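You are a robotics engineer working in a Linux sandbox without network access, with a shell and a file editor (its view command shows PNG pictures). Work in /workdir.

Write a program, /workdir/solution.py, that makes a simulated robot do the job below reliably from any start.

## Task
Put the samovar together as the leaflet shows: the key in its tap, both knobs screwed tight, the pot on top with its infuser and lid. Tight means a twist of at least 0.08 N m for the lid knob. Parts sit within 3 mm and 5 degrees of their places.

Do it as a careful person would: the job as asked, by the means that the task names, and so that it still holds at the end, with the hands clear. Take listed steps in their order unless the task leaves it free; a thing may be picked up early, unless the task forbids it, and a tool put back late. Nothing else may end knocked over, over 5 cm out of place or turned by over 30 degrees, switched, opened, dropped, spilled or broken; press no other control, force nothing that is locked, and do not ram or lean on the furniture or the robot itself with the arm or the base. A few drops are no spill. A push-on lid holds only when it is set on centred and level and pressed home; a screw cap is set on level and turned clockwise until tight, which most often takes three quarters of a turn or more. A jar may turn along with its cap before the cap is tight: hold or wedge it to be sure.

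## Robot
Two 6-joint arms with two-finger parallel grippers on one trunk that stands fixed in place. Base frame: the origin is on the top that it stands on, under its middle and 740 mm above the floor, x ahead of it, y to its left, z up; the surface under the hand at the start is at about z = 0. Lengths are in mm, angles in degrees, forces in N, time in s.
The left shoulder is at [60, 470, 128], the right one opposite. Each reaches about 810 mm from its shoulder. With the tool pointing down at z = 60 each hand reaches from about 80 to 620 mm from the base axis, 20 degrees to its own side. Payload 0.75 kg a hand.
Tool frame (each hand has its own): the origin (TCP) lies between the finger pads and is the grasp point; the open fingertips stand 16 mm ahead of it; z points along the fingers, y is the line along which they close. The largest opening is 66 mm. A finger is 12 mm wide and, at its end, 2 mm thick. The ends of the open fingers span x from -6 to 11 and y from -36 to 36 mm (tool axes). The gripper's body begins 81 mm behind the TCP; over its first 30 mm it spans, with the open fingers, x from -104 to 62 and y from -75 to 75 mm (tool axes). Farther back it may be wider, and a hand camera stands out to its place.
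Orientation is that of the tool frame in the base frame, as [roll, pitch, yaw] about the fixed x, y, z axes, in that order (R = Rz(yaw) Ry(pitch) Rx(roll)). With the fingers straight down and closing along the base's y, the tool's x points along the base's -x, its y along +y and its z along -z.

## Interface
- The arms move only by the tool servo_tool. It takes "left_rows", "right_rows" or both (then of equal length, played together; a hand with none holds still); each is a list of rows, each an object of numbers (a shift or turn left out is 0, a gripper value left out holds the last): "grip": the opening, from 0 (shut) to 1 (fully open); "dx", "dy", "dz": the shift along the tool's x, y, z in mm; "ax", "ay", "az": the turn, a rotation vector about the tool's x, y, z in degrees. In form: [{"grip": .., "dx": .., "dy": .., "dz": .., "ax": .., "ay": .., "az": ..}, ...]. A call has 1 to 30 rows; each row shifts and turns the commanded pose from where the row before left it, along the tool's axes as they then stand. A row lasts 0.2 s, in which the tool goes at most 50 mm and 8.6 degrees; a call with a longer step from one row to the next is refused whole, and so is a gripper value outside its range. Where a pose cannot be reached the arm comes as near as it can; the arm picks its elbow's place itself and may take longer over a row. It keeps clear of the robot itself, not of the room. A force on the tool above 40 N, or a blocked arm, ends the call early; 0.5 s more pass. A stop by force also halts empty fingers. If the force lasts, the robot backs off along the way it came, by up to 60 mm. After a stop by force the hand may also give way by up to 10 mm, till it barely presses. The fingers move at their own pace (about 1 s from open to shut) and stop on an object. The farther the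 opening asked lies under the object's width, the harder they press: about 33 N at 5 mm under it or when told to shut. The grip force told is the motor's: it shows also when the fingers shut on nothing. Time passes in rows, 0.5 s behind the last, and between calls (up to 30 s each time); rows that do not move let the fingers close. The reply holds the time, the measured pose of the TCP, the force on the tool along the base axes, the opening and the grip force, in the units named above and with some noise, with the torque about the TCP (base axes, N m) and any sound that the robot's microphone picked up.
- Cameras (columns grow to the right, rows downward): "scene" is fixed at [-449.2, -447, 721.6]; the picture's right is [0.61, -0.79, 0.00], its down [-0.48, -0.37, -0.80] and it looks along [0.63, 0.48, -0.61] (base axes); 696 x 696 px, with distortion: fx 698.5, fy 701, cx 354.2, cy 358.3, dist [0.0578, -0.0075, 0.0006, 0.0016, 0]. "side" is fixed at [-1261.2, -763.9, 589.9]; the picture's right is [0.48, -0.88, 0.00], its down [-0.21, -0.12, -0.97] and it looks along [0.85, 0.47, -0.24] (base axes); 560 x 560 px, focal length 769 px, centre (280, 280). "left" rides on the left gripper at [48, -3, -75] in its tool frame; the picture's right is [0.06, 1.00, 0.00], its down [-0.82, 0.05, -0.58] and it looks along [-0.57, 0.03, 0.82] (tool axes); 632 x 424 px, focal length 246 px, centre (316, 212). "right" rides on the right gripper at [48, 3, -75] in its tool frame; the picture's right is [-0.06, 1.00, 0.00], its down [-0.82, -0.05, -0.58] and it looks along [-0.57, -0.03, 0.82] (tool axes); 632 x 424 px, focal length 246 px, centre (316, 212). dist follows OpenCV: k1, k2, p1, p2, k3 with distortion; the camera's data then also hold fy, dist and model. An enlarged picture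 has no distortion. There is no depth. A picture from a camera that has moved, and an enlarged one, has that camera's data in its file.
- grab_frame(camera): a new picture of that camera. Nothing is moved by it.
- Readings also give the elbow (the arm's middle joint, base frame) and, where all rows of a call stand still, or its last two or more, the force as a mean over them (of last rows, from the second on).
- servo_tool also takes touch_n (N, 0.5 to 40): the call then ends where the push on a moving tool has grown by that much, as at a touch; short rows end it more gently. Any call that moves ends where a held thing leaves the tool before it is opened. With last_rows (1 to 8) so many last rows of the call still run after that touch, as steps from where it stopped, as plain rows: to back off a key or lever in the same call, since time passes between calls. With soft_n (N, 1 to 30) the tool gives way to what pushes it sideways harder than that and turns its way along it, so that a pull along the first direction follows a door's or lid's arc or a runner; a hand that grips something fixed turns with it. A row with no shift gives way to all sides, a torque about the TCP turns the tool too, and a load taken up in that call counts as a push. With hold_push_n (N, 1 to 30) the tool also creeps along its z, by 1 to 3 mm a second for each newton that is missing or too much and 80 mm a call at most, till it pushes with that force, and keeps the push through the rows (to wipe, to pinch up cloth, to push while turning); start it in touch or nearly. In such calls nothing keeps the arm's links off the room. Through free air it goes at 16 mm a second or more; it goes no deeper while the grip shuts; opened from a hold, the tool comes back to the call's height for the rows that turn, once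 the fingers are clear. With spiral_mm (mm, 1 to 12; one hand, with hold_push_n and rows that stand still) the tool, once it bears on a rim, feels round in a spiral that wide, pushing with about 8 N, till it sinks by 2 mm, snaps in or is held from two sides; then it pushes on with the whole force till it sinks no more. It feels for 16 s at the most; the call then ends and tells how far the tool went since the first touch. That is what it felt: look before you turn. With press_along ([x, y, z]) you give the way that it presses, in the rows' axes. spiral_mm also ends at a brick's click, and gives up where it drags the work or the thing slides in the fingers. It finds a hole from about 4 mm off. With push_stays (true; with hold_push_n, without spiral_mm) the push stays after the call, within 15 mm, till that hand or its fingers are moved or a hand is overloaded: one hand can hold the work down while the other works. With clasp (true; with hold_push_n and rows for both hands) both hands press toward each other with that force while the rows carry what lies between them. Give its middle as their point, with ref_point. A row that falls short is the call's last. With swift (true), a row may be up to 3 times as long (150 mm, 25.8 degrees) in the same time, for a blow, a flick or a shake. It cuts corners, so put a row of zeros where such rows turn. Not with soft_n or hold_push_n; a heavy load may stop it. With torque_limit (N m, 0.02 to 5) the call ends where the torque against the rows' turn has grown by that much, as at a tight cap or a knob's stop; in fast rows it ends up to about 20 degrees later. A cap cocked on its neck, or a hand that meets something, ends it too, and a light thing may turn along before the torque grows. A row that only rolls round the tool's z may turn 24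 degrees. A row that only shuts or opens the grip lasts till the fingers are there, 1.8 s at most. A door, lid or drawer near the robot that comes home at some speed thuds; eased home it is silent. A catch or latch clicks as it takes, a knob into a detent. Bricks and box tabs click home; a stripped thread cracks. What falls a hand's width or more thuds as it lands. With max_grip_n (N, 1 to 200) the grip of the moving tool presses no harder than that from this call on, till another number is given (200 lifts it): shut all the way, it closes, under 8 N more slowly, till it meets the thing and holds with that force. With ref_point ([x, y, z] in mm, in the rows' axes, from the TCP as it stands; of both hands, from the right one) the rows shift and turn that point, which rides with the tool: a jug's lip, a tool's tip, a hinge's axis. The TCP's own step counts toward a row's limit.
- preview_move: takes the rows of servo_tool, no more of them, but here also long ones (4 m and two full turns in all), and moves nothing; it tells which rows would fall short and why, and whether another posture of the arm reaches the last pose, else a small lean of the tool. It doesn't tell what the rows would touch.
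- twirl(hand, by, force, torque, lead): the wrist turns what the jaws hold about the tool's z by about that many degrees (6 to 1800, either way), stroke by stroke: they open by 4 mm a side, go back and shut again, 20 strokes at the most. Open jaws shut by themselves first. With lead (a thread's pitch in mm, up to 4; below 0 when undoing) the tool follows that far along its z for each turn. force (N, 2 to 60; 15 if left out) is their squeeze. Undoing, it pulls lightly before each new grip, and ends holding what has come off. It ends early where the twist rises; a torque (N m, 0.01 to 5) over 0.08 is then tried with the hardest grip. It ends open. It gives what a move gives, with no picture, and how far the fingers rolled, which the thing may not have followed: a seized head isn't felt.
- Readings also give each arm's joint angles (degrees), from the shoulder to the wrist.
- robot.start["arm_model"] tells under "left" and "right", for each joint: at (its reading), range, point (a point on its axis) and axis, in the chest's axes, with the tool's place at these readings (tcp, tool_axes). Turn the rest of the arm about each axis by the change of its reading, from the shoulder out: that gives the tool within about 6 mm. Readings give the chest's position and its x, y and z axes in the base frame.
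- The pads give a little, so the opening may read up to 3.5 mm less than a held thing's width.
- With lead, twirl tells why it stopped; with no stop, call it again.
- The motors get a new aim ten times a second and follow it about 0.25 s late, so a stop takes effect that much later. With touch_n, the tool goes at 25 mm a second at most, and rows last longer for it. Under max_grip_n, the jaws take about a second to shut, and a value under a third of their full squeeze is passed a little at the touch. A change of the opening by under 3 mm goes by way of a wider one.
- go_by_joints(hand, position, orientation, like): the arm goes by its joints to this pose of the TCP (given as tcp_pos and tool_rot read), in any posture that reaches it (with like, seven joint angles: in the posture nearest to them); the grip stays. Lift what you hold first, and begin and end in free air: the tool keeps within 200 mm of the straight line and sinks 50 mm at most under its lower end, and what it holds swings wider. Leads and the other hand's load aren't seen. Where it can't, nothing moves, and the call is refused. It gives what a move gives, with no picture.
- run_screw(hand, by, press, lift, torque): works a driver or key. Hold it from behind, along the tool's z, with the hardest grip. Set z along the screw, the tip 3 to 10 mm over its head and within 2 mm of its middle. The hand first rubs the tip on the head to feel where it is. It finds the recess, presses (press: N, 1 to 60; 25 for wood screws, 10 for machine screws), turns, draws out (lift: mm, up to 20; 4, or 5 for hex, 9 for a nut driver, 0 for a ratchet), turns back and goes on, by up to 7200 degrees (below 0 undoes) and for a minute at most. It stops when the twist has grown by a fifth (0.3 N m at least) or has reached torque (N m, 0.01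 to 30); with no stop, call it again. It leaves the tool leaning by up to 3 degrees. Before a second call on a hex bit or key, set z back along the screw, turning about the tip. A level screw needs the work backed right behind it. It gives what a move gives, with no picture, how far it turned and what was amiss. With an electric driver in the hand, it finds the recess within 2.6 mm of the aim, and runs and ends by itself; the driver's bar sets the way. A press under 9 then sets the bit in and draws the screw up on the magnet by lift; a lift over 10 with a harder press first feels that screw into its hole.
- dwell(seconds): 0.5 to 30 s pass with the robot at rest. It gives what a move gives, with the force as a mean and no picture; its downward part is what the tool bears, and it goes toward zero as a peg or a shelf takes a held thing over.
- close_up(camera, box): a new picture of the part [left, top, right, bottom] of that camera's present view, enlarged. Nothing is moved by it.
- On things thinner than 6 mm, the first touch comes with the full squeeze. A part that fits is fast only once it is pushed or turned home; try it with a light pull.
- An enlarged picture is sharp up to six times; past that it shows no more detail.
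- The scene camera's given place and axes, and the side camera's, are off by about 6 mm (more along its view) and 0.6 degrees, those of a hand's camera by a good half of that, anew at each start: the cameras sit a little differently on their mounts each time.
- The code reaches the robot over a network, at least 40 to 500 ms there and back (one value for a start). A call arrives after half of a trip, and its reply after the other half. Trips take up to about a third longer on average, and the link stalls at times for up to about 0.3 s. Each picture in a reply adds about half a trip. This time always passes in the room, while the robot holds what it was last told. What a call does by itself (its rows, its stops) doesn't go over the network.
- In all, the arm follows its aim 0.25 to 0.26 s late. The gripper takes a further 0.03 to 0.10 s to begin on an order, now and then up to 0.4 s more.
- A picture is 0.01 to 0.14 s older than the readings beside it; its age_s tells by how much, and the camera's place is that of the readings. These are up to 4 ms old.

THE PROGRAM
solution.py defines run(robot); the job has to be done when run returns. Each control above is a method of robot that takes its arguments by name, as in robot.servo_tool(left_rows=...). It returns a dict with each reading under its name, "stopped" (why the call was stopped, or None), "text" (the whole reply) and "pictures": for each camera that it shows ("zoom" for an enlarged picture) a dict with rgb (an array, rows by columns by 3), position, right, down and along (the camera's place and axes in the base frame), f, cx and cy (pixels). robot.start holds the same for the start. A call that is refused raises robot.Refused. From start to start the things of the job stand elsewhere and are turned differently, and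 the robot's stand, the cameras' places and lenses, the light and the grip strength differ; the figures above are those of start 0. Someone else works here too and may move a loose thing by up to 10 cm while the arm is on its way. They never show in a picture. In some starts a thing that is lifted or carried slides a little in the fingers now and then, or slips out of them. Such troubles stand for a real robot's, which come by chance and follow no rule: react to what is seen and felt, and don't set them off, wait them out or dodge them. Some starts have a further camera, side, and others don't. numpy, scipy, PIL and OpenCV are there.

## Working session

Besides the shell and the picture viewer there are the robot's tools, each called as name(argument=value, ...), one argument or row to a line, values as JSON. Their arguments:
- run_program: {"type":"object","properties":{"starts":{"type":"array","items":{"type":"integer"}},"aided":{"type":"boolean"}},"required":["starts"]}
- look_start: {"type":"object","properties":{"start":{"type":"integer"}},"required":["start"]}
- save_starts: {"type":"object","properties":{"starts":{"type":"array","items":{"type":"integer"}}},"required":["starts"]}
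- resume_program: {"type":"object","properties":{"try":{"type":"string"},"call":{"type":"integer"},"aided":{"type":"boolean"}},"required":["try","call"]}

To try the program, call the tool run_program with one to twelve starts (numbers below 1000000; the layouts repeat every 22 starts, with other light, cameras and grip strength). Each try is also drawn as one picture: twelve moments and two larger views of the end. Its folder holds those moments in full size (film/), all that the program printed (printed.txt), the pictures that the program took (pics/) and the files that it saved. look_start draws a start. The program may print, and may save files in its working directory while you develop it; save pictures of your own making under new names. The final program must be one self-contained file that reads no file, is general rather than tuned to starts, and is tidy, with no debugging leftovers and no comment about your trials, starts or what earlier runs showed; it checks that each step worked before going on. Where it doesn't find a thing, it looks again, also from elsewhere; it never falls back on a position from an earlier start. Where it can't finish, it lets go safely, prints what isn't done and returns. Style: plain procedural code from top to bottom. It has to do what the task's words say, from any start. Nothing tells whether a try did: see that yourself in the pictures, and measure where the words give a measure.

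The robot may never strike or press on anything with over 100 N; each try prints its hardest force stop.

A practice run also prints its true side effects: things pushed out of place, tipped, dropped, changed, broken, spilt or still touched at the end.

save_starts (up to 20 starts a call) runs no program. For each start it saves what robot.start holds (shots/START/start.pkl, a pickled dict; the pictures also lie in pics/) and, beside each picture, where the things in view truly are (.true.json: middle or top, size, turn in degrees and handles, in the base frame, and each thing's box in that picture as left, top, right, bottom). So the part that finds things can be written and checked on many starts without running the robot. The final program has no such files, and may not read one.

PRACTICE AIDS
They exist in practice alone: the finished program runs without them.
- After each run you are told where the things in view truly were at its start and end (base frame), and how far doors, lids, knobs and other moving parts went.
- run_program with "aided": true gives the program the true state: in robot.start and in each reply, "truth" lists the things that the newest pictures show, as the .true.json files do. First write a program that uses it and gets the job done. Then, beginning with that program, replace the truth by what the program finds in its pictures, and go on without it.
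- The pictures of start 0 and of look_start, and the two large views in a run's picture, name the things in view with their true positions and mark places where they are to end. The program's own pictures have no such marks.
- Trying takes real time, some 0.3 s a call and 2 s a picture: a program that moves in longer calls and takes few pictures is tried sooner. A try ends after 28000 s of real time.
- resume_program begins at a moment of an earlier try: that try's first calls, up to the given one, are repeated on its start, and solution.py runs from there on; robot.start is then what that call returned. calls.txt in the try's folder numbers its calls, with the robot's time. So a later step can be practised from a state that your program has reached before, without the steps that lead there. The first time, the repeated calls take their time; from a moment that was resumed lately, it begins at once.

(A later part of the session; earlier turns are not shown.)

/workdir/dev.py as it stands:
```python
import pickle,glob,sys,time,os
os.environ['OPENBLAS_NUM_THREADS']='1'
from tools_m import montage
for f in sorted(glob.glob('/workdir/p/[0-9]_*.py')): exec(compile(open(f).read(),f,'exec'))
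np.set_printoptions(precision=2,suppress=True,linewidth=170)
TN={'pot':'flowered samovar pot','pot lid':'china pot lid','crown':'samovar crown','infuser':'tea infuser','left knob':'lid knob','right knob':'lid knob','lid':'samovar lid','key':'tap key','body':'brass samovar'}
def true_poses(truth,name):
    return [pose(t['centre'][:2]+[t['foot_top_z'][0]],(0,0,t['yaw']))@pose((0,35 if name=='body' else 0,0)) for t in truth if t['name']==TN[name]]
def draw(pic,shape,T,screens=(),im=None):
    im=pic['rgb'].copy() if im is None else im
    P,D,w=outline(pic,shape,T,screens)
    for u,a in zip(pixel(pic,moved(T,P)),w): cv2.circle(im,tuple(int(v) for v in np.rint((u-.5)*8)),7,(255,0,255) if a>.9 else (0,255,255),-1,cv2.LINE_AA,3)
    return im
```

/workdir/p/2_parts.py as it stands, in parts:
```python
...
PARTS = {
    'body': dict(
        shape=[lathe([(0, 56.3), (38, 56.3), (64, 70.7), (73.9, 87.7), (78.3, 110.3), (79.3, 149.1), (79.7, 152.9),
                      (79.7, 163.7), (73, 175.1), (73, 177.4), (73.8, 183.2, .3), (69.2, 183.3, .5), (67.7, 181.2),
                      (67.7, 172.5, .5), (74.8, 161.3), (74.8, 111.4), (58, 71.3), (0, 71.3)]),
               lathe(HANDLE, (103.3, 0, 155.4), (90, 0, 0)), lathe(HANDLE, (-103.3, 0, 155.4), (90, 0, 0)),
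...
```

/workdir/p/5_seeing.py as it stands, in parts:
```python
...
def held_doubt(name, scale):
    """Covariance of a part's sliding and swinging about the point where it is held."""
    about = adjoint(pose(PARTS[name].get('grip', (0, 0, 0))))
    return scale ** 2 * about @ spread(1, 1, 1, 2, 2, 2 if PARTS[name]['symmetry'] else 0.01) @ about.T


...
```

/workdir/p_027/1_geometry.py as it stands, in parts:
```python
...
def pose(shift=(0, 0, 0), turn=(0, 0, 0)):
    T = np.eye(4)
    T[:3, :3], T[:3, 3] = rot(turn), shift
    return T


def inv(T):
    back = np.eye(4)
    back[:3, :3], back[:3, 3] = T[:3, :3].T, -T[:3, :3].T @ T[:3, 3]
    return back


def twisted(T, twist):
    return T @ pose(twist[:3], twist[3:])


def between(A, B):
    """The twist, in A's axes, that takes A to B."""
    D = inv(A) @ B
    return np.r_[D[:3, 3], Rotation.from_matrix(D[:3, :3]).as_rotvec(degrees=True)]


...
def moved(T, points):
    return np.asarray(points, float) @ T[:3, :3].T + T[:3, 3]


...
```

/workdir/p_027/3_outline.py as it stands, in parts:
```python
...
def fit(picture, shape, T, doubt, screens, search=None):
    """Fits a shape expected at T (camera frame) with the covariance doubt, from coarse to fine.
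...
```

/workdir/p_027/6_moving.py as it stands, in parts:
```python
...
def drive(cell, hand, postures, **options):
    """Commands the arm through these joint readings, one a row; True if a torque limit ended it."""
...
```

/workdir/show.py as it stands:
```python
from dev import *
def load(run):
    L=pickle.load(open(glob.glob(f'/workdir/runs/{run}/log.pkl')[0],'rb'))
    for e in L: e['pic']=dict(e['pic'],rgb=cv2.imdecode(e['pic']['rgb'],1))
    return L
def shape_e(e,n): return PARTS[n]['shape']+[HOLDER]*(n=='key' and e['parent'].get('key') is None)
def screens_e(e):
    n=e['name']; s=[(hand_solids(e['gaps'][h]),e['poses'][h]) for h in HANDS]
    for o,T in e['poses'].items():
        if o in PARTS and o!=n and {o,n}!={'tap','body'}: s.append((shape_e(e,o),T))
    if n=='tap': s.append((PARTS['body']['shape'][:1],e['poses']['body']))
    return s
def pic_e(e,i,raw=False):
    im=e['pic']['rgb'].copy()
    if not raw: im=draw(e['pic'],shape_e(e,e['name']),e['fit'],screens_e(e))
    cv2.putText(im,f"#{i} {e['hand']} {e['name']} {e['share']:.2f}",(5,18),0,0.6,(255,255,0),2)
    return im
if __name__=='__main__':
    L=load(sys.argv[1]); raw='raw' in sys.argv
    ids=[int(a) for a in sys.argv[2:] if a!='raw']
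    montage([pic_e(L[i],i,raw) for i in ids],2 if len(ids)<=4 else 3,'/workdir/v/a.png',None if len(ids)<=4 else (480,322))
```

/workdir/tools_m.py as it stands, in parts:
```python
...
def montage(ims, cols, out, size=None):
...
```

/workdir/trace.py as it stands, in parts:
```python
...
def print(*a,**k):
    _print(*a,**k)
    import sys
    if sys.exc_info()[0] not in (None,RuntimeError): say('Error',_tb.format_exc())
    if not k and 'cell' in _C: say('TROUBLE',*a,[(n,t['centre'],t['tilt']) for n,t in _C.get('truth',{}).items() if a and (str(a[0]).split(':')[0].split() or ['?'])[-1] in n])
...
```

```bash
cd /workdir && awk -F'[][]' '$2>=258 && $2<=305' runs/029_start100/trace.txt | cut -c1-520; cat runs/029_start100/printed.txt | cut -c1-300
```

```text
[258] gap left 31 30.4 0.0
[260] travel left [195.8 122.2 348. ] miss [ 1.1  0.3 -4.3  0.5 -0.7  0.8]
[261]   see left body #100 share 0.62 sig 2.9 d [5.6 0.6 3.8] [ 0.6 -1.3  1.7] 
[262]   see left tap #101 share 0.72 sig 1.8 d [0.2 1.7 2.2] [-0.7  0.4 -1.5] 
[263]   see left key #102 share 0.67 sig 0.8 d [ 0.  -0.8 -2.6] [ 0.   0.2 -0.3] 
[264]   see left lid #103 share 0.56 sig 1.1 d [0.4 1.  0.2] [-0.2  0.3 -1.4] 
[265]   see left left knob #104 share 0.72 sig 0.5 d [-0.4  0.5  0.4] [0.  0.2 0. ] 
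[265] LINE lid True lid -0.8,0.3/0.2 (-1.8,-0.0/1)
[266]   see left lid #105 share 0.57 sig 0.6 d [ 0.  -0.1 -0. ] [-0.1  0.1 -0. ] 
[266]   unseen right lid
[267]   see left left knob #106 share 0.73 sig 0.2 d [-0.3  0.4  0.5] [0.1 0.1 0. ] 
[267]   unseen right left knob
[267] SEAT left knob [-0.2 -0.1  0.   0.2] lean 0.1 lidyaw 0.2 TRUTH samov:205,32,0/-85/0 key:126,25,80/95/0 lid:241,37,176/-84/0 knob8:235,92,186/-63/0
[267] plan left right knob tilt -30 tool 30 joints [-89.7   4.2 134.3  -3.5  70.9   2.5]
[268] travel left [ 55.5 318.6  81.4] miss [ 4.4 -1.1  3.1 -0.1  0.2  0.9]
[269] gap left 31 30.4 0.0
[270]   see left right knob #107 share 0.77 sig 1.6 d [-0.7 -1.1 -1.7] [-0.3 -0.8  0. ] 
[271] settle 1 miss [ 0.8  0.5  6.7  0.3 -0.4  0.2]
[273]   see left right knob #108 share 0.73 sig 1.4 d [-0.2  0.8 -1.3] [ 0.6 -0.5 -0. ] 
[274] settle 1 miss [-0.4 -0.5  3.1 -0.1  0.3 -0.1]
[278] settle 3 miss [-0.6  0.   0.7  0.  -0.2  0.1]
[279] gap left 0 20.1 32.9
[280] !! servo_tool None ["left hand out of reach, approached as far as the arm can: row 2 (row 2: the arm would meet the robot's body; short by 6.0 mm and 0.0 degrees)"]
[281]   see left right knob #109 share 0.80 sig 1.1 d [ 0.5  1.3 -0.2] [ 1.  -1.3  0. ] 
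[281] turn left right knob -100 joints [ -62.6   24.    68.9  -19.    61.3 -140.9]
[282] travel right [ 232.1 -121.6  292.7] miss [ 1.5 -0.9  3.6 -0.5 -0.4  0.7]
[283] !! servo_tool None ["left hand out of reach, approached as far as the arm can: row 1 (row 1: the arm would meet the robot's body; short by 8.0 mm and 0.0 degrees)"]
[284] Error Traceback (most recent call last):
[284] TROUBLE right knob: row 1 steps farther than a row can; nothing moved [('lid knob7', [58.0, 354.0, 21.0], 0), ('lid knob8', [235.0, 92.0, 200.0], 0)]
[285] gap left 0 20.1 33.1
[286]   see left right knob #110 share 0.78 sig 0.2 d [ 0.  -0.  -0.2] [-0.1 -0.2 -0. ] 
[286] turn left right knob -100 joints [ -62.7   23.9   69.   -18.9   61.2 -140.9]
[287] travel right [ 232.1 -121.6  292.7] miss [ 0.2 -1.1  2.2 -0.5 -0.6  0.5]
[288] !! servo_tool stopped in row 5 (left hand): the force on the tool passed its limit at 72 N (the readings are from after the stop); the commanded pose is now the measured one ['stops so far: 1, the hardest at 72 N', 'stopped in row 5 (left hand): the force on the tool passed its limit at 72 N (the readings are from after the stop); the commanded pose is now the measured one']
[288] TROUBLE right knob: stopped in row 5 (left hand): the force on the tool passed its limit at 72 N (the readings are from after the stop); the commanded pose is now the measured one [('lid knob7', [78.0, 339.0, 21.0], 1), ('lid knob8', [235.0, 92.0, 200.0], 0)]
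[289] !! servo_tool None ['stops so far: 1, the hardest at 72 N']
[289] gap left 0 18.3 33.3
[290]   see left right knob #111 share 0.33 sig 3.8 d [0.6 1.9 4.9] [ 2.2 -0.5 -0.1] 
[290]   see left right knob #112 share 0.39 sig 1.9 d [-0.6 -2.8  1.9] [-0.8 -0.1  0. ] 
[290]   see left right knob #113 share 0.43 sig 1.7 d [2.8 3.6 5.3] [ 6.3 -5.8 -0.2] 
[290]   see left right knob #114 share 0.40 sig 2.4 d [-1.1  2.5  0.8] [13.5 -0.  -1.4] 
[290]   see left right knob #115 share 0.40 sig 2.7 d [-1.4 -8.2  1.1] [-15.3   2.    0.7] 
[290]   see left right knob #116 share 0.33 sig 0.7 d [-0.  -2.3 -0.3] [-2.  -0.1  0.4] 
[290]   see left right knob #117 share 0.40 sig 1.7 d [ 0.8 -2.9 -0.7] [ 2.9 -4.9 -2.6] 
[290]   see left right knob #118 share 0.44 sig 0.5 d [-0.3 -0.6  0.5] [ 1.7 -0.4  0. ] 
[290]   see left right knob #119 share 0.38 sig 1.1 d [ 0.5 -0.9  3. ] [-2.2 -1.1 -1.4] 
[291] !! servo_tool None ['stops so far: 1, the hardest at 72 N']
[291] travel right [ 210. -300.  260.] miss [-1.4 -0.2 -1.4 -0.6 -0.7  0.3]
[291] REST left right knob [ 54.9 298.5   4.2] lean 0 joints [-95.8   8.2 127.5   1.3  66.4  25.1]
[292] !! servo_tool None ['stops so far: 1, the hardest at 72 N']
[292] travel left [ 51.2 291.2  70.7] miss [-2.2  2.9 -2.  -0.7 -0.9  0.8]
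[293]   see left right knob #120 share 0.48 sig 1.8 d [ 0.6 -0.5  0.3] [-1.6 -2.2 -0. ] 
[294] !! servo_tool None ['stops so far: 1, the hardest at 72 N']
[295] !! servo_tool None ['stops so far: 1, the hardest at 72 N']
[295] settle 2 miss [ 0.7 -0.2 -4.2  0.4  0.3 -0.1]
[296] !! servo_tool None ['stops so far: 1, the hardest at 72 N']
[296]    low [-0.7  0.7 33.8  0.  -0.1  0.1] [-0.68, 0.29, 3.05]
[297] !! servo_tool None ['stops so far: 1, the hardest at 72 N']
[297]    low [-0.9  0.4 32.2  0.1 -0.2  0. ] [-0.56, 1.07, 3.12]
[298] !! servo_tool None ['stops so far: 1, the hardest at 72 N']
[298]    low [ 0.1 -1.5 30.6 -0.3  0.1 -0. ] [-0.71, -1.4, 4.02]
[299] !! servo_tool None ['stops so far: 1, the hardest at 72 N']
[299]    low [ 0.2  0.6 28.1 -0.2  0.1 -0.1] [-0.62, -1.36, 4.19]
[300] !! servo_tool None ['stops so far: 1, the hardest at 72 N']
[300]    low [ 0.3 -0.1 26.  -0.2  0.1 -0. ] [-0.96, -1.69, 4.13]
[301] !! servo_tool None ['stops so far: 1, the hardest at 72 N']
[301]    low [ 0.3  1.5 23.1  0.4  0.1 -0.1] [-0.28, -0.55, 3.1]
[302] !! servo_tool None ['stops so far: 1, the hardest at 72 N']
[302]    low [ 0.3  0.9 21.5  0.3  0.1 -0. ] [0.28, 0.18, 3.2]
[303] !! servo_tool None ['stops so far: 1, the hardest at 72 N']
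[303]    low [ 0.1 -0.7 20.1 -0.1 -0.   0.3] [0.37, -0.41, 3.92]
[304] !! servo_tool None ['stops so far: 1, the hardest at 72 N']
[304]    low [-0.7 -1.2 17.7 -0.  -0.1  0.2] [0.34, -1.39, 3.91]
[305] !! servo_tool None ['stops so far: 1, the hardest at 72 N']
[305]    low [-0.6 -0.9 15.3 -0.2 -0.   0.1] [-0.03, -1.55, 4.28]
right knob: row 1 steps farther than a row can; nothing moved
right knob: stopped in row 5 (left hand): the force on the tool passed its limit at 72 N (the readings are from after the stop); the commanded pose is now the measured one
The samovar is put together.
```

```bash
cd /workdir && python - <<'E' | cut -c1-220
import pickle,numpy as np
np.set_printoptions(precision=1,suppress=True,linewidth=200)
D=pickle.load(open('runs/029_start100/drive.pkl','rb'))
for d in D:
    if 262<=d['call']<=302: print(d['call'],d['hand'],d['n'],'cmd',d['cmd'],'q',d['q'],'f',np.array(d['f']))
E
grep -n "meet the robot" runs/02[789]_*/trace.txt | cut -c1-330 | head -20
```

```text
268 left 16 cmd [-89.6   1.3 125.   -3.4  83.1   2.5] q [-89.3   2.1 124.   -3.3  83.2   1.9] f [ 0.7 -5.3  1.4]
271 left 3 cmd [-89.9   0.9 126.3  -3.7  82.4   3. ] q [-90.    2.  125.2  -3.4  82.5   1.9] f [ 0.9 -6.9  0.2]
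272 left 6 cmd [-89.5   2.7 131.7  -3.8  75.9   3.5] q [-89.8   2.2 130.9  -3.8  75.9   2.5] f [-0.8 -1.6  4.3]
274 left 3 cmd [-89.4   3.  131.7  -3.4  75.7   3.5] q [-89.8   2.6 131.   -3.5  75.5   2.5] f [-0.1 -1.3  4.2]
275 left 6 cmd [-89.7   4.6 134.4  -3.6  71.6   3.2] q [-90.2   3.9 133.9  -3.6  71.1   2.3] f [ 0.6 -1.9  4.4]
276 left 3 cmd [-89.5   4.9 134.6  -3.6  71.4   3.2] q [-90.1   4.2 134.   -3.6  71.2   2.2] f [-0.  -0.5  3.6]
277 left 3 cmd [-89.5   5.  134.7  -3.6  71.2   3.3] q [-90.1   4.4 134.   -3.6  71.2   2.2] f [-0.6 -0.4  3.8]
278 left 3 cmd [-89.4   5.  134.8  -3.6  71.    3.3] q [-90.    4.4 134.1  -3.6  71.1   2.2] f [-0.7  0.2  3.8]
280 left 10 cmd [-90.    4.2 134.1  -3.6  71.6   2.2] q [-90.    4.2 134.1  -3.6  71.6   2.2] f [ 0.2 -3.3 -5.4]
282 right 16 cmd [ 51.5 -10.5 103.4  35.4  43.8 -48. ] q [ 51.9 -11.  103.   33.6  44.2 -46.8] f [ 0.9 -0.4  4.7]
287 right 7 cmd [ 51.5 -10.5 103.4  35.4  43.8 -48. ] q [ 52.  -10.9 103.1  33.5  44.  -46.6] f [-0.2 -1.2  2.1]
291 right 16 cmd [ 49.1 -13.5  96.8  -1.1  95.7   1.2] q [ 49.6 -13.3  97.   -1.7  96.1   1.4] f [ 0.4  1.4 -4.2]
292 left 9 cmd [-95.8   2.1 124.2   1.   75.7  25.8] q [-96.    2.4 124.4   0.7  76.4  24.9] f [ 0.5  0.8 -6.2]
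294 left 3 cmd [-95.    3.4 125.2   0.7  73.6  27.4] q [-95.3   2.4 124.7   0.5  74.7  26.4] f [-1.  -1.1  3. ]
295 left 3 cmd [-94.7   4.6 125.3   0.5  73.1  28. ] q [-95.    3.5 124.7   0.2  74.2  27. ] f [-0.7 -0.8  4. ]
296 left 3 cmd [-94.5   5.1 125.3   0.4  72.8  28.2] q [-94.9   4.2 124.8   0.1  74.   27.3] f [-0.7  0.3  3. ]
297 left 3 cmd [-94.4   5.4 125.4   0.5  72.3  28.3] q [-95.    4.5 124.8   0.1  73.7  27.2] f [-0.6  1.1  3.1]
298 left 3 cmd [-94.2   5.7 125.6   0.5  71.9  28.5] q [-94.6   4.7 124.9   0.1  73.   27.6] f [-0.7 -1.4  4. ]
299 left 3 cmd [-94.3   6.  125.8   0.5  71.5  28.4] q [-94.6   4.8 125.4   0.1  72.5  27.7] f [-0.6 -1.4  4.2]
300 left 3 cmd [-94.3   6.4 125.9   0.5  71.2  28.3] q [-94.6   5.2 125.4   0.1  72.   27.7] f [-1.  -1.7  4.1]
301 left 3 cmd [-94.4   6.8 126.    0.5  70.8  28.2] q [-94.6   5.9 125.7   0.1  71.7  27.7] f [-0.3 -0.6  3.1]
302 left 3 cmd [-94.4   7.1 126.1   0.5  70.2  28. ] q [-94.5   6.2 125.7   0.1  71.3  27.7] f [0.3 0.2 3.2]
runs/027_start16/trace.txt:389:[313] !! servo_tool None ["left hand out of reach, approached as far as the arm can: row 1 (row 1: the arm would meet the robot's body; short by 5.0 mm and 1.0 degrees)"]
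runs/027_start16/trace.txt:390:[314] !! servo_tool None ["left hand out of reach, approached as far as the arm can: row 1 (row 1: the arm would meet the robot's body; short by 5.0 mm and 1.0 degrees)"]
runs/027_start16/trace.txt:391:[315] !! servo_tool None ["left hand out of reach, approached as far as the arm can: row 1 (row 1: the arm would meet the robot's body; short by 4.0 mm and 0.0 degrees)"]
runs/027_start16/trace.txt:392:[316] !! servo_tool None ["left hand out of reach, approached as far as the arm can: row 1 (row 1: the arm would meet the robot's body; short by 4.0 mm and 1.0 degrees)"]
runs/027_start16/trace.txt:393:[317] !! servo_tool None ["left hand out of reach, approached as far as the arm can: row 1 (row 1: the arm would meet the robot's body; short by 5.0 mm and 1.0 degrees)"]
runs/027_start16/trace.txt:394:[318] !! servo_tool None ["left hand out of reach, approached as far as the arm can: row 1 (row 1: the arm would meet the robot's body; short by 5.0 mm and 1.0 degrees)"]
runs/027_start16/trace.txt:395:[319] !! servo_tool None ["left hand out of reach, approached as far as the arm can: row 1 (row 1: the arm would meet the robot's body; short by 3.0 mm and 1.0 degrees)"]
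runs/027_start16/trace.txt:396:[320] !! servo_tool None ["left hand out of reach, approached as far as the arm can: row 1 (row 1: the arm would meet the robot's body; short by 4.0 mm and 1.0 degrees)"]
runs/027_start16/trace.txt:397:[321] !! servo_tool None ["left hand out of reach, approached as far as the arm can: row 1 (row 1: the arm would meet the robot's body; short by 4.0 mm and 0.0 degrees)"]
runs/029_start100/trace.txt:313:[280] !! servo_tool None ["left hand out of reach, approached as far as the arm can: row 2 (row 2: the arm would meet the robot's body; short by 6.0 mm and 0.0 degrees)"]
runs/029_start100/trace.txt:317:[283] !! servo_tool None ["left hand out of reach, approached as far as the arm can: row 1 (row 1: the arm would meet the robot's body; short by 8.0 mm and 0.0 degrees)"]
runs/029_start101/trace.txt:303:[274] !! servo_tool None ["left hand out of reach, approached as far as the arm can: row 5 (row 5: the arm would meet the robot's body; short by 4.0 mm and 0.0 degrees)"]
```

```bash
cd /workdir && cat prev_test.py | head -60; cat sh2.py | head -50; awk -F'[][]' '$2>=85 && $2<=135' runs/029_start104/trace.txt | grep -v "  low" | cut -c1-200
```

```text
# ---- development only: maps the self-collision limit by the shoulder
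def _run(robot):
    cell=new_cell(robot); _C['cell']=cell; rng=np.random.default_rng(1); out=[]
    park(cell,'left'); park(cell,'right')
    travel(cell,'left',pointing((70,290,120),-90,0))
    arm=cell['left']
    def ok(T):
        q=arm_joints(arm,T)
        path=np.linspace(arm['joints'],q,5)[1:]; rows=[]; A=arm['command']
        for j in path:
            B=arm_frames(arm,j)[-1]; rows.append(dict(zip(('dx','dy','dz','ax','ay','az'),between(A,B).tolist()))); A=B
        return 'every row' in robot.r.preview_move(left_rows=rows)['text']
    for gap in (31,66):
        set_gap(cell,'left',gap)
        for b,side,tilt,z in [(b,0,t,25) for b in (-90,-105) for t in (0,-10,-20,-30,-40)]+[(b,0,-20,25) for b in (-45,-60,-75,-120)]+[(-90,s,-20,25) for s in (7,15,30,60)]+[(-90,0,-20,z) for z in (15,40,70,100)]+[(-90,180,t,25) for t in (10,25,40)]:
            lo,hi=90,154
            for _ in range(6):
                r=(lo+hi)/2
                T=pointing(arm['shoulder']*(1,1,0)+(r*np.cos(np.radians(b)),r*np.sin(np.radians(b)),z),b+side,tilt)
                if ok(T): hi=r
                else: lo=r
            say('LIM gap',gap,'bearing',b,'side',side,'tilt',tilt,'z',z,'r',hi,arm_joints(arm,T))
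from show import *
# usage: sh2.py run:start:id[r] ...
ims=[]; cache={}
for a in sys.argv[1:]:
    r,s,i=a.split(':'); k=f'{r}_start{s}/'
    if k not in cache:
        cache[k]=pickle.load(open(f'/workdir/runs/{k}log.pkl','rb'))
    e=dict(cache[k][int(i.rstrip('r'))]); e['pic']=dict(e['pic'],rgb=cv2.imdecode(e['pic']['rgb'],1))
    ims.append(pic_e(e,f'{s}:{i}',i.endswith('r')))
montage(ims,2 if len(ims)<=4 else 3,'/workdir/v/a.png',None if len(ims)<=4 else (480,322))
[85] settle 2 miss [ 0.1  0.9  1.8 -0.4 -0.1 -0.2]
[95] settle 9 miss [ 0.1 -0.7 -0.7 -0.2  0.  -0.1]
[96] gap left 0 32.4 32.7
[98]   see left key #54 share 0.61 sig 1.9 d [-0.8 -0.7 -2.2] [ 0.2 -1.8  0.1] 
[98]   see left key #55 share 0.59 sig 1.2 d [-0.8 -0.4 -1.7] [ 0.7 -1.5 -0. ] 
[98]   see left key #56 share 0.63 sig 0.7 d [-0.8 -0.7 -2.1] [ 0.2 -1.8  0. ] 
[98]   see left key #57 share 0.64 sig 2.7 d [10.8 -0.3 -3.8] [  0.7 -16.7   0. ] 
[98]   see left key #58 share 0.64 sig 2.2 d [-12.6  -1.   -3.5] [-0.2 13.2  0.1] 
[98]   see left key #59 share 0.31 sig 1.8 d [ 6.4 -4.5 -1.1] [-5.4 -2.6  4.2] 
[98]   see left key #60 share 0.28 sig 3.0 d [-4.4 -4.2 -3.8] [  5.9   9.2 -14.5] 
[98]   see left key #61 share 0.35 sig 2.4 d [ 3.8 -1.9 -5.9] [-8.5 -6.6 -9. ] 
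[98]   see left key #62 share 0.23 sig 2.5 d [-3.3 -4.7 -2.9] [  3.2   4.9 -14.2] 
[98] turn left key 0 joints [-81.3  26.9  75.2  -1.   77.1 -79.6]
[100] travel left [124.7  41.5 182.4] miss [-0.5 -0.9  0.3 -0.   0.5 -0.3]
[101]   see left key #63 share 0.29 sig 2.1 d [ 0.2 -0.7  1.4] [-0.3 -1.8 -1.3] 
[101]   see left key #64 share 0.39 sig 2.1 d [ 4.8 -1.  -0.8] [-2.1 -2.3 -2.1] 
[101]   see left key #65 share 0.41 sig 3.4 d [  6.6  -2.5 -10.7] [-4.1  3.6 -7.9] 
[101]   see left key #66 share 0.46 sig 1.5 d [ 0.6 -0.7 -1.5] [-3.3  3.9 -0.4] 
[101]   see left key #67 share 0.41 sig 2.5 d [13.9 -0.6 -3. ] [ -0.8 -13.6  -0.8] 
[101]   see left key #68 share 0.28 sig 1.8 d [-2.4 -0.  -1.8] [-2.2 -2.6 -0.7] 
[101]   see left key #69 share 0.28 sig 2.7 d [ 6.1 -0.2  0.9] [ -3.9 -11.8  -3.5] 
[101]   see left key #70 share 0.28 sig 2.0 d [ 7.7 -4.   2.2] [ 0.3 -7.8 -4.9] 
[101]   see left key #71 share 0.29 sig 4.7 d [  1.7 -11.3  10. ] [-20.7  10.5  -3.5] 
[101]   unseen right body
[101]   unseen right tap
[101]   unseen left body
[102]   see left tap #72 share 0.67 sig 1.0 d [-1.3 -0.4  0.5] [ 0.3 -0.7  0.1] 
[102]   unseen right key
[102] surprise 12.8
[107] settle 5 miss [-0.6 -0.2 -4.3 -0.6  0.3 -0.1]
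[109]   see left key #73 share 0.47 sig 2.3 d [-0.3  0.8 -3. ] [ 1.6  2.  -0.4] 
[109]   unseen right body
[109]   unseen right tap
[109]   unseen left body
[110]   see left tap #74 share 0.44 sig 3.0 d [ 1.2 -0.5 -7.2] [0.4 0.7 1.6] 
[110]   see left tap #75 share 0.46 sig 3.7 d [-0.6 -0.5 12.3] [ 0.3  3.9 -0.4] 
[110]   unseen right key
[110] surprise 1.4
[111] settle 1 miss [ 0.5 -0.1  0.3  0.8 -0.7  0.2]
[121] lowered 10.8
[123]   see left key #76 share 0.47 sig 1.2 d [-0.   0.4 -1.5] [ 0.7  1.  -0. ] 
[123]   unseen right body
[123]   unseen right tap
[123]   unseen left body
[124]   see left tap #77 share 0.48 sig 3.5 d [-2.   0.3  9.3] [-0.2 -1.8  0.6] 
[124]   see left tap #78 share 0.42 sig 2.7 d [-1.   1.2  8.7] [-2.5  0.3 -1.8] 
[124]   unseen right key
[124] surprise 0.5
[125] settle 1 miss [ 0.5 -0.8  7.1  0.2 -1.   0.4]
[127]   see left key #79 share 0.47 sig 0.8 d [ 0.   0.4 -0.5] [0.8 0.3 0.1] 
[127]   unseen right body
[127]   unseen right tap
[127]   unseen left body
[128]   see left tap #80 share 0.51 sig 2.4 d [-0.5 -0.5  1.3] [ 0.2 -0.4 -2.4] 
[128]   see left tap #81 share 0.51 sig 0.5 d [-0.6 -0.5  1.5] [ 0.2 -0.5  0.4] 
[128]   unseen right key
[128] surprise 0.5
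[129] settle 1 miss [ 0.2 -0.2  1.5  0.2 -0.6 -0.6]
```

```bash
cd /workdir && python sh2.py 029:104:54 029:104:54r 029:104:63r 029:104:63 029:104:66 029:104:73; grep -h LIM runs/*/trace.txt | cut -c1-120 | head -50
```

```text
[4] LIM gap 31 bearing -90 side 0 tilt 0 z 25 r 136.0 [-90.  -17.8 148.2  -0.   49.6   0. ]
[4] LIM gap 31 bearing -90 side 0 tilt -10 z 25 r 127.0 [-90.  -10.4 144.1  -0.   56.3  -0. ]
[4] LIM gap 31 bearing -90 side 0 tilt -20 z 25 r 118.0 [-90.   -3.4 140.7  -0.   62.6  -0. ]
[4] LIM gap 31 bearing -90 side 0 tilt -30 z 25 r 117.0 [-90.    5.6 135.8   0.   68.6   0. ]
[4] LIM gap 31 bearing -90 side 0 tilt -40 z 25 r 117.0 [-90.   14.1 131.2  -0.   74.7  -0. ]
[4] LIM gap 31 bearing -105 side 0 tilt 0 z 25 r 139.0 [-105.   -16.7  147.6    0.    49.1   -0. ]
[4] LIM gap 31 bearing -105 side 0 tilt -10 z 25 r 129.0 [-105.   -10.   143.7   -0.    56.2   -0. ]
[4] LIM gap 31 bearing -105 side 0 tilt -20 z 25 r 121.0 [-105.    -2.6  140.    -0.    62.6   -0. ]
[4] LIM gap 31 bearing -105 side 0 tilt -30 z 25 r 121.0 [-105.     6.2  135.    -0.    68.7   -0. ]
[4] LIM gap 31 bearing -105 side 0 tilt -40 z 25 r 120.0 [-105.    14.4  130.8   -0.    74.8   -0. ]
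[4] LIM gap 31 bearing -45 side 0 tilt -20 z 25 r 123.0 [-45.   -2.2 139.6  -0.   62.6  -0. ]
[4] LIM gap 31 bearing -60 side 0 tilt -20 z 25 r 120.0 [-60.   -3.  140.3   0.   62.6  -0. ]
[4] LIM gap 31 bearing -75 side 0 tilt -20 z 25 r 113.0 [-75.   -4.2 141.4   0.   62.7   0. ]
[4] LIM gap 31 bearing -120 side 0 tilt -20 z 25 r 121.0 [-120.    -2.6  140.    -0.    62.6    0. ]
[4] LIM gap 31 bearing -90 side 7 tilt -20 z 25 r 115.0 [-87.4  -3.8 141.1  -1.7  62.6  -3.4]
[4] LIM gap 31 bearing -90 side 15 tilt -20 z 25 r 115.0 [-84.4  -4.1 141.3  -3.6  62.5  -7.2]
[4] LIM gap 31 bearing -90 side 30 tilt -20 z 25 r 123.0 [-79.4  -3.4 140.7  -7.4  61.8 -14.8]
[4] LIM gap 31 bearing -90 side 60 tilt -20 z 25 r 141.0 [-71.3  -3.4 140.8 -15.3  58.9 -31.5]
[4] LIM gap 31 bearing -90 side 0 tilt -20 z 15 r 117.0 [-90.   -1.1 141.5   0.   59.6   0. ]
[4] LIM gap 31 bearing -90 side 0 tilt -20 z 40 r 120.0 [-90.  -6. 139.  -0.  67.  -0.]
[4] LIM gap 31 bearing -90 side 0 tilt -20 z 70 r 121.0 [-90.  -10.8 135.5  -0.   75.3   0. ]
[4] LIM gap 31 bearing -90 side 0 tilt -20 z 100 r 120.0 [-90.  -15.2 132.1  -0.   83.2   0. ]
[4] LIM gap 31 bearing -90 side 180 tilt 10 z 25 r 154 [ -90.    -4.8  139.5    0.    55.3 -180. ]
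[4] LIM gap 31 bearing -90 side 180 tilt 25 z 25 r 154 [ -90.     7.4  131.3    0.    66.3 -180. ]
[4] LIM gap 31 bearing -90 side 180 tilt 40 z 25 r 154 [ -90.    19.1  123.7    0.    77.2 -180. ]
[5] LIM gap 66 bearing -90 side 0 tilt 0 z 25 r 133.0 [-90.  -18.3 148.5  -0.   49.8  -0. ]
[5] LIM gap 66 bearing -90 side 0 tilt -10 z 25 r 124.0 [-90.  -11.4 144.8  -0.   56.6   0. ]
[5] LIM gap 66 bearing -90 side 0 tilt -20 z 25 r 116.0 [-90.   -3.8 141.1  -0.   62.7   0. ]
[5] LIM gap 66 bearing -90 side 0 tilt -30 z 25 r 115.0 [-90.    5.2 136.2   0.   68.5  -0. ]
[5] LIM gap 66 bearing -90 side 0 tilt -40 z 25 r 115.0 [-90.   13.8 131.6  -0.   74.6  -0. ]
[5] LIM gap 66 bearing -105 side 0 tilt 0 z 25 r 133.0 [-105.   -18.3  148.5    0.    49.8   -0. ]
[5] LIM gap 66 bearing -105 side 0 tilt -10 z 25 r 124.0 [-105.   -11.4  144.8   -0.    56.6   -0. ]
[5] LIM gap 66 bearing -105 side 0 tilt -20 z 25 r 117.0 [-105.    -3.4  140.7   -0.    62.6   -0. ]
[5] LIM gap 66 bearing -105 side 0 tilt -30 z 25 r 116.0 [-105.     5.2  136.2   -0.    68.5   -0. ]
[5] LIM gap 66 bearing -105 side 0 tilt -40 z 25 r 116.0 [-105.    13.8  131.6   -0.    74.6   -0. ]
[5] LIM gap 66 bearing -45 side 0 tilt -20 z 25 r 119.0 [-45.   -3.  140.3  -0.   62.6  -0. ]
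[5] LIM gap 66 bearing -60 side 0 tilt -20 z 25 r 118.0 [-60.   -3.4 140.7   0.   62.6  -0. ]
[5] LIM gap 66 bearing -75 side 0 tilt -20 z 25 r 112.0 [-75.   -4.6 141.8  -0.   62.8   0. ]
[5] LIM gap 66 bearing -120 side 0 tilt -20 z 25 r 114.0 [-120.    -4.2  141.4    0.    62.7    0. ]
[5] LIM gap 66 bearing -90 side 7 tilt -20 z 25 r 112.0 [-87.3  -4.6 141.9  -1.7  62.7  -3.3]
[5] LIM gap 66 bearing -90 side 15 tilt -20 z 25 r 117.0 [-84.5  -3.7 141.   -3.6  62.5  -7.2]
[5] LIM gap 66 bearing -90 side 30 tilt -20 z 25 r 131.0 [-79.8  -1.8 139.3  -7.6  61.7 -15.1]
[5] LIM gap 66 bearing -90 side 60 tilt -20 z 25 r 150.0 [-72.1  -1.9 139.4 -15.6  58.6 -32.1]
[5] LIM gap 66 bearing -90 side 0 tilt -20 z 15 r 114.0 [-90.   -1.9 142.2  -0.   59.6  -0. ]
[5] LIM gap 66 bearing -90 side 0 tilt -20 z 40 r 119.0 [-90.  -6. 139.  -0.  67.  -0.]
[5] LIM gap 66 bearing -90 side 0 tilt -20 z 70 r 120.0 [-90.  -11.2 135.8  -0.   75.4  -0. ]
[5] LIM gap 66 bearing -90 side 0 tilt -20 z 100 r 119.0 [-90.  -15.2 132.1  -0.   83.2   0. ]
[5] LIM gap 66 bearing -90 side 180 tilt 10 z 25 r 154 [ -90.    -4.8  139.5    0.    55.3 -180. ]
[5] LIM gap 66 bearing -90 side 180 tilt 25 z 25 r 154 [ -90.     7.4  131.3    0.    66.3 -180. ]
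[5] LIM gap 66 bearing -90 side 180 tilt 40 z 25 r 154 [ -90.    19.1  123.7    0.    77.2 -180. ]
```

View /workdir/v/a.png

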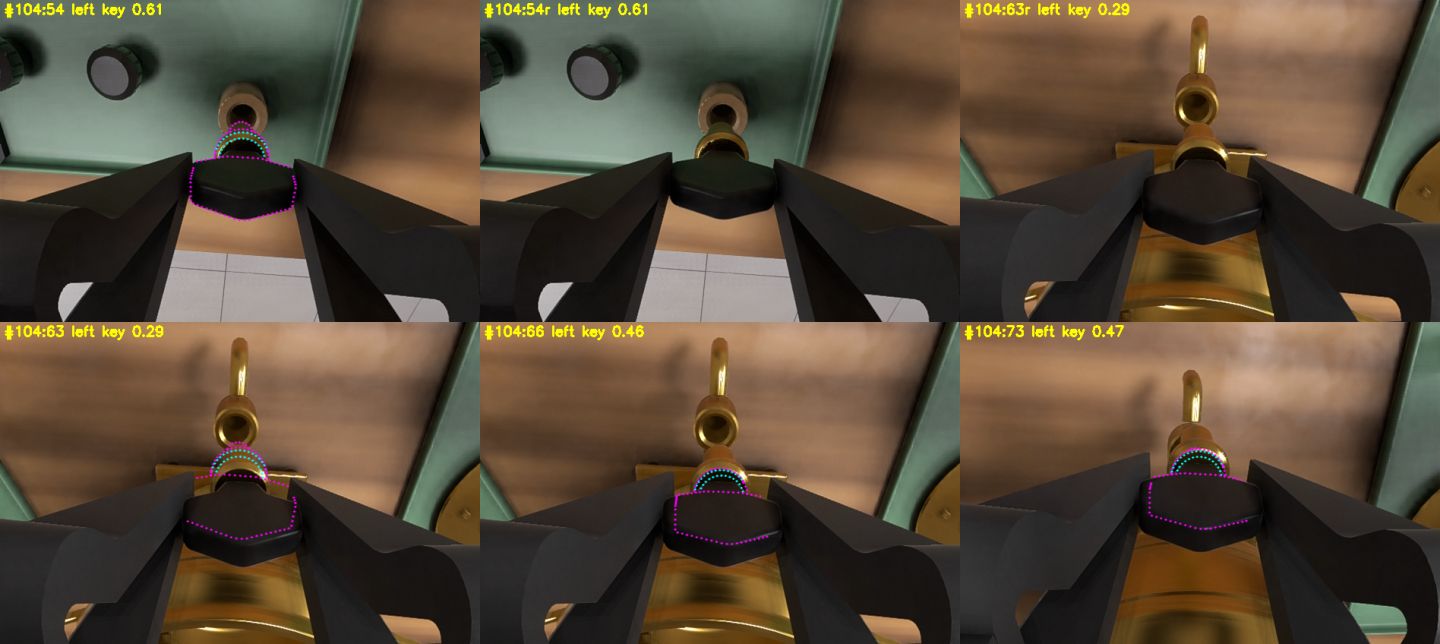

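```bash
cd /workdir && cat t29.py; cat t23.py | head -60; cat show.py | head -40
```

```text
from show import *
import sys
for run in sys.argv[1:]:
    L=load(run+'/'); last=None; out={}
    for i,e in enumerate(L):
        n=e['name']
        if e['parent'].get(n)!=e['hand'] or e['pid']==last: continue
        last=e['pid']
        tool=inv(e['T'])@e['poses'][e['hand']]
        p=moved(tool,PARTS[n]['pad']); ax=tool[:3,1]; res=[]
        for a in (0,-15,15,-30,30):
            S=pose(p,a*ax)@pose(-p)
            A=adjoint(pose(p)); D=e['expected']+A@(spread(2.5,2.5,2.5,2,2,2 if PARTS[n]['symmetry'] else .01)+36*np.outer(np.r_[0,0,0,ax],np.r_[0,0,0,ax]))@A.T
            tw,left,sh=fit(e['pic'],PARTS[n]['shape'],e['T']@S,D,screens_e(e))
            d=between(e['T']@pose(p),twisted(e['T']@S,tw)@pose(p))
            res.append((sh,a,d))
        sh,a,d=max(res,key=lambda r:r[0])
        out.setdefault(n,[]).append(f"{e['share']:.2f}")
        if sh>e['share']+.04: print(run,i,n,f"{e['share']:.2f} -> {sh:.2f}",a,d.round(1),flush=True)
    print(run,{k:' '.join(v) for k,v in out.items()},flush=True)
import os,sys,pickle,glob,json,time
os.environ['OPENBLAS_NUM_THREADS']='1'
exec(''.join(open(f).read() for f in sorted(glob.glob('/workdir/p/[0-9]_*.py'))))
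TN={'pot':'flowered samovar pot','pot lid':'china pot lid','crown':'samovar crown','infuser':'tea infuser','left knob':'lid knob','right knob':'lid knob','lid':'samovar lid','key':'tap key','body':'brass samovar'}
def true_cell(S):
    st=pickle.load(open(f'/workdir/shots/{S}/start.pkl','rb')); tr={}
    for f in glob.glob(f'/workdir/shots/{S}/pics/*.true.json'):
        for t in json.load(open(f))['things']: tr[(t['name'],tuple(t['centre']))]=t
    W={n:sorted([pose(t['centre'][:2]+[t['foot_top_z'][0]+.2*(n!='body')],(0,0,t['yaw']))@pose((0,35 if n=='body' else 0,0)) for t in tr.values() if t['name']==TN[n]],key=lambda T:T[1,3])[-1 if n=='left knob' else 0] for n in TN}
    class R: start=st
    cell=new_cell(R)
    for n in W: set_thing(cell,n,None,W[n],np.eye(6))
    set_thing(cell,'tap','body',pose(PARTS['tap']['seat']),np.eye(6))
    for h in HANDS: cell[h]['joints']=joints_for(cell,h,pointing((210, 300 * SIDE[h], 260), -48 * SIDE[h], 0))
    return cell
if __name__=='__main__':
  for S in range(22):
    try: cell=true_cell(S)
    except Exception as e: print(S,e); continue
    H=where(cell,'key'); cyl=obstacles(cell,'left',['key']); out=[]
    for tilt in (-65,-60,-55,-50,50,55,60,65,70,75,80):
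        g=grips_round('key',PARTS['key']['grip'],tilt)[0][0]
        m=[grip_merit(cell,'left','key',H@pose(turn=(0,0,a)),g,45,cyl) for a in range(0,360,10)]
        out.append(f"{tilt}:{max(max(m),-99):.0f}")
    print(S,H[:2,3].round(),' '.join(out))
from dev import *
def load(run):
    L=pickle.load(open(glob.glob(f'/workdir/runs/{run}/log.pkl')[0],'rb'))
    for e in L: e['pic']=dict(e['pic'],rgb=cv2.imdecode(e['pic']['rgb'],1))
    return L
def shape_e(e,n): return PARTS[n]['shape']+[HOLDER]*(n=='key' and e['parent'].get('key') is None)
def screens_e(e):
    n=e['name']; s=[(hand_solids(e['gaps'][h]),e['poses'][h]) for h in HANDS]
    for o,T in e['poses'].items():
        if o in PARTS and o!=n and {o,n}!={'tap','body'}: s.append((shape_e(e,o),T))
    if n=='tap': s.append((PARTS['body']['shape'][:1],e['poses']['body']))
    return s
def pic_e(e,i,raw=False):
    im=e['pic']['rgb'].copy()
    if not raw: im=draw(e['pic'],shape_e(e,e['name']),e['fit'],screens_e(e))
    cv2.putText(im,f"#{i} {e['hand']} {e['name']} {e['share']:.2f}",(5,18),0,0.6,(255,255,0),2)
    return im
if __name__=='__main__':
    L=load(sys.argv[1]); raw='raw' in sys.argv
    ids=[int(a) for a in sys.argv[2:] if a!='raw']
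    montage([pic_e(L[i],i,raw) for i in ids],2 if len(ids)<=4 else 3,'/workdir/v/a.png',None if len(ids)<=4 else (480,322))
```

```bash
cd /workdir && cat > t32.py <<'E'
from show import *
import itertools
np.set_printoptions(precision=1,suppress=True)
L=load('029_start104/'); e=L[63]; n='key'
tool=inv(e['T'])@e['poses'][e['hand']]   # tool in part frame
print('part in tool',between(pose(),inv(tool)))
pad=np.array(PARTS[n]['pad']); res=[]
H=e['poses'][e['hand']]; P0=inv(tool)
t0=time.time()
for dx,dz,sw in itertools.product((-10,-5,0,5,10),(-12,-6,0,6),(-20,-10,0,10,20)):
    P=pose((dx,0,dz))@pose(pad,(0,sw,0))@pose(-pad)@P0
    D=e['expected']+held_doubt(n,2)
    tw,left,sh=fit(e['pic'],PARTS[n]['shape'],H@P,D,screens_e(e))
    F=twisted(P,tw); g=PARTS[n]['grip']
    res.append((sh,(dx,dz,sw),moved(F,g)-moved(P0,g),Rotation.from_matrix(F[:3,:3]@P0[:3,:3].T).as_rotvec(degrees=True),H@F))
print(time.time()-t0)
res.sort(key=lambda r:-r[0])
for r in res[:14]: print(f'{r[0]:.2f}',*r[1:4])
ims=[]
for r in res[:4]:
    ims.append(pic_e(dict(e,fit=r[4],share=r[0]),0))
montage(ims,2,'/workdir/v/a.png',None)
print([ (t['centre'],t['tilt'],t['yaw']) for k,t in e['truth'].items() if 'key' in k])
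E
python t32.py | cut -c1-200
```

```text
part in tool [   2.    -0.    54.9  126.8 -126.6   -1.2]
6.018917798995972
0.55 (-5, -6, 0) [ -0.1   0.3 -11.8] [ 1.7  2.3 -0.4]
0.55 (0, -6, 10) [ -1.2   0.7 -10.3] [3.1 4.3 0.7]
0.55 (0, -12, -10) [  0.4   0.1 -12.4] [ 0.9  1.5 -1.2]
0.54 (0, -12, 10) [  0.2   0.1 -12.3] [ 0.5  2.  -1.1]
0.54 (0, -6, -10) [  0.3   0.1 -12.4] [ 0.4  1.9 -1.1]
0.54 (5, -12, 0) [  0.3   0.  -12.3] [ 0.3  2.  -1. ]
0.53 (0, -12, 0) [  0.3   0.  -12.4] [ 0.3  2.  -1. ]
0.53 (0, -6, 0) [ -0.1   0.3 -11.8] [ 1.7  2.3 -0.4]
0.52 (5, -12, -10) [  5.7   0.8 -14.5] [  3.6 -13.3 -10.1]
0.51 (-5, -12, 0) [ -0.5   0.5 -11.2] [ 1.6  3.2 -0.4]
0.51 (-5, -6, 10) [ -1.3  -0.1 -10.1] [ 0.2  4.2 -0.4]
0.51 (-5, -6, 20) [ -1.5   0.6 -10. ] [2.7 4.8 0.5]
0.50 (-10, -6, 10) [-1.8  0.1 -9.3] [ 0.6  5.2 -0.2]
0.50 (-5, -12, 10) [-1.6 -0.  -9.7] [ 0.4  4.8 -0.4]
[([122.0, 40.0, 169.0], 2, 89.0)]
```

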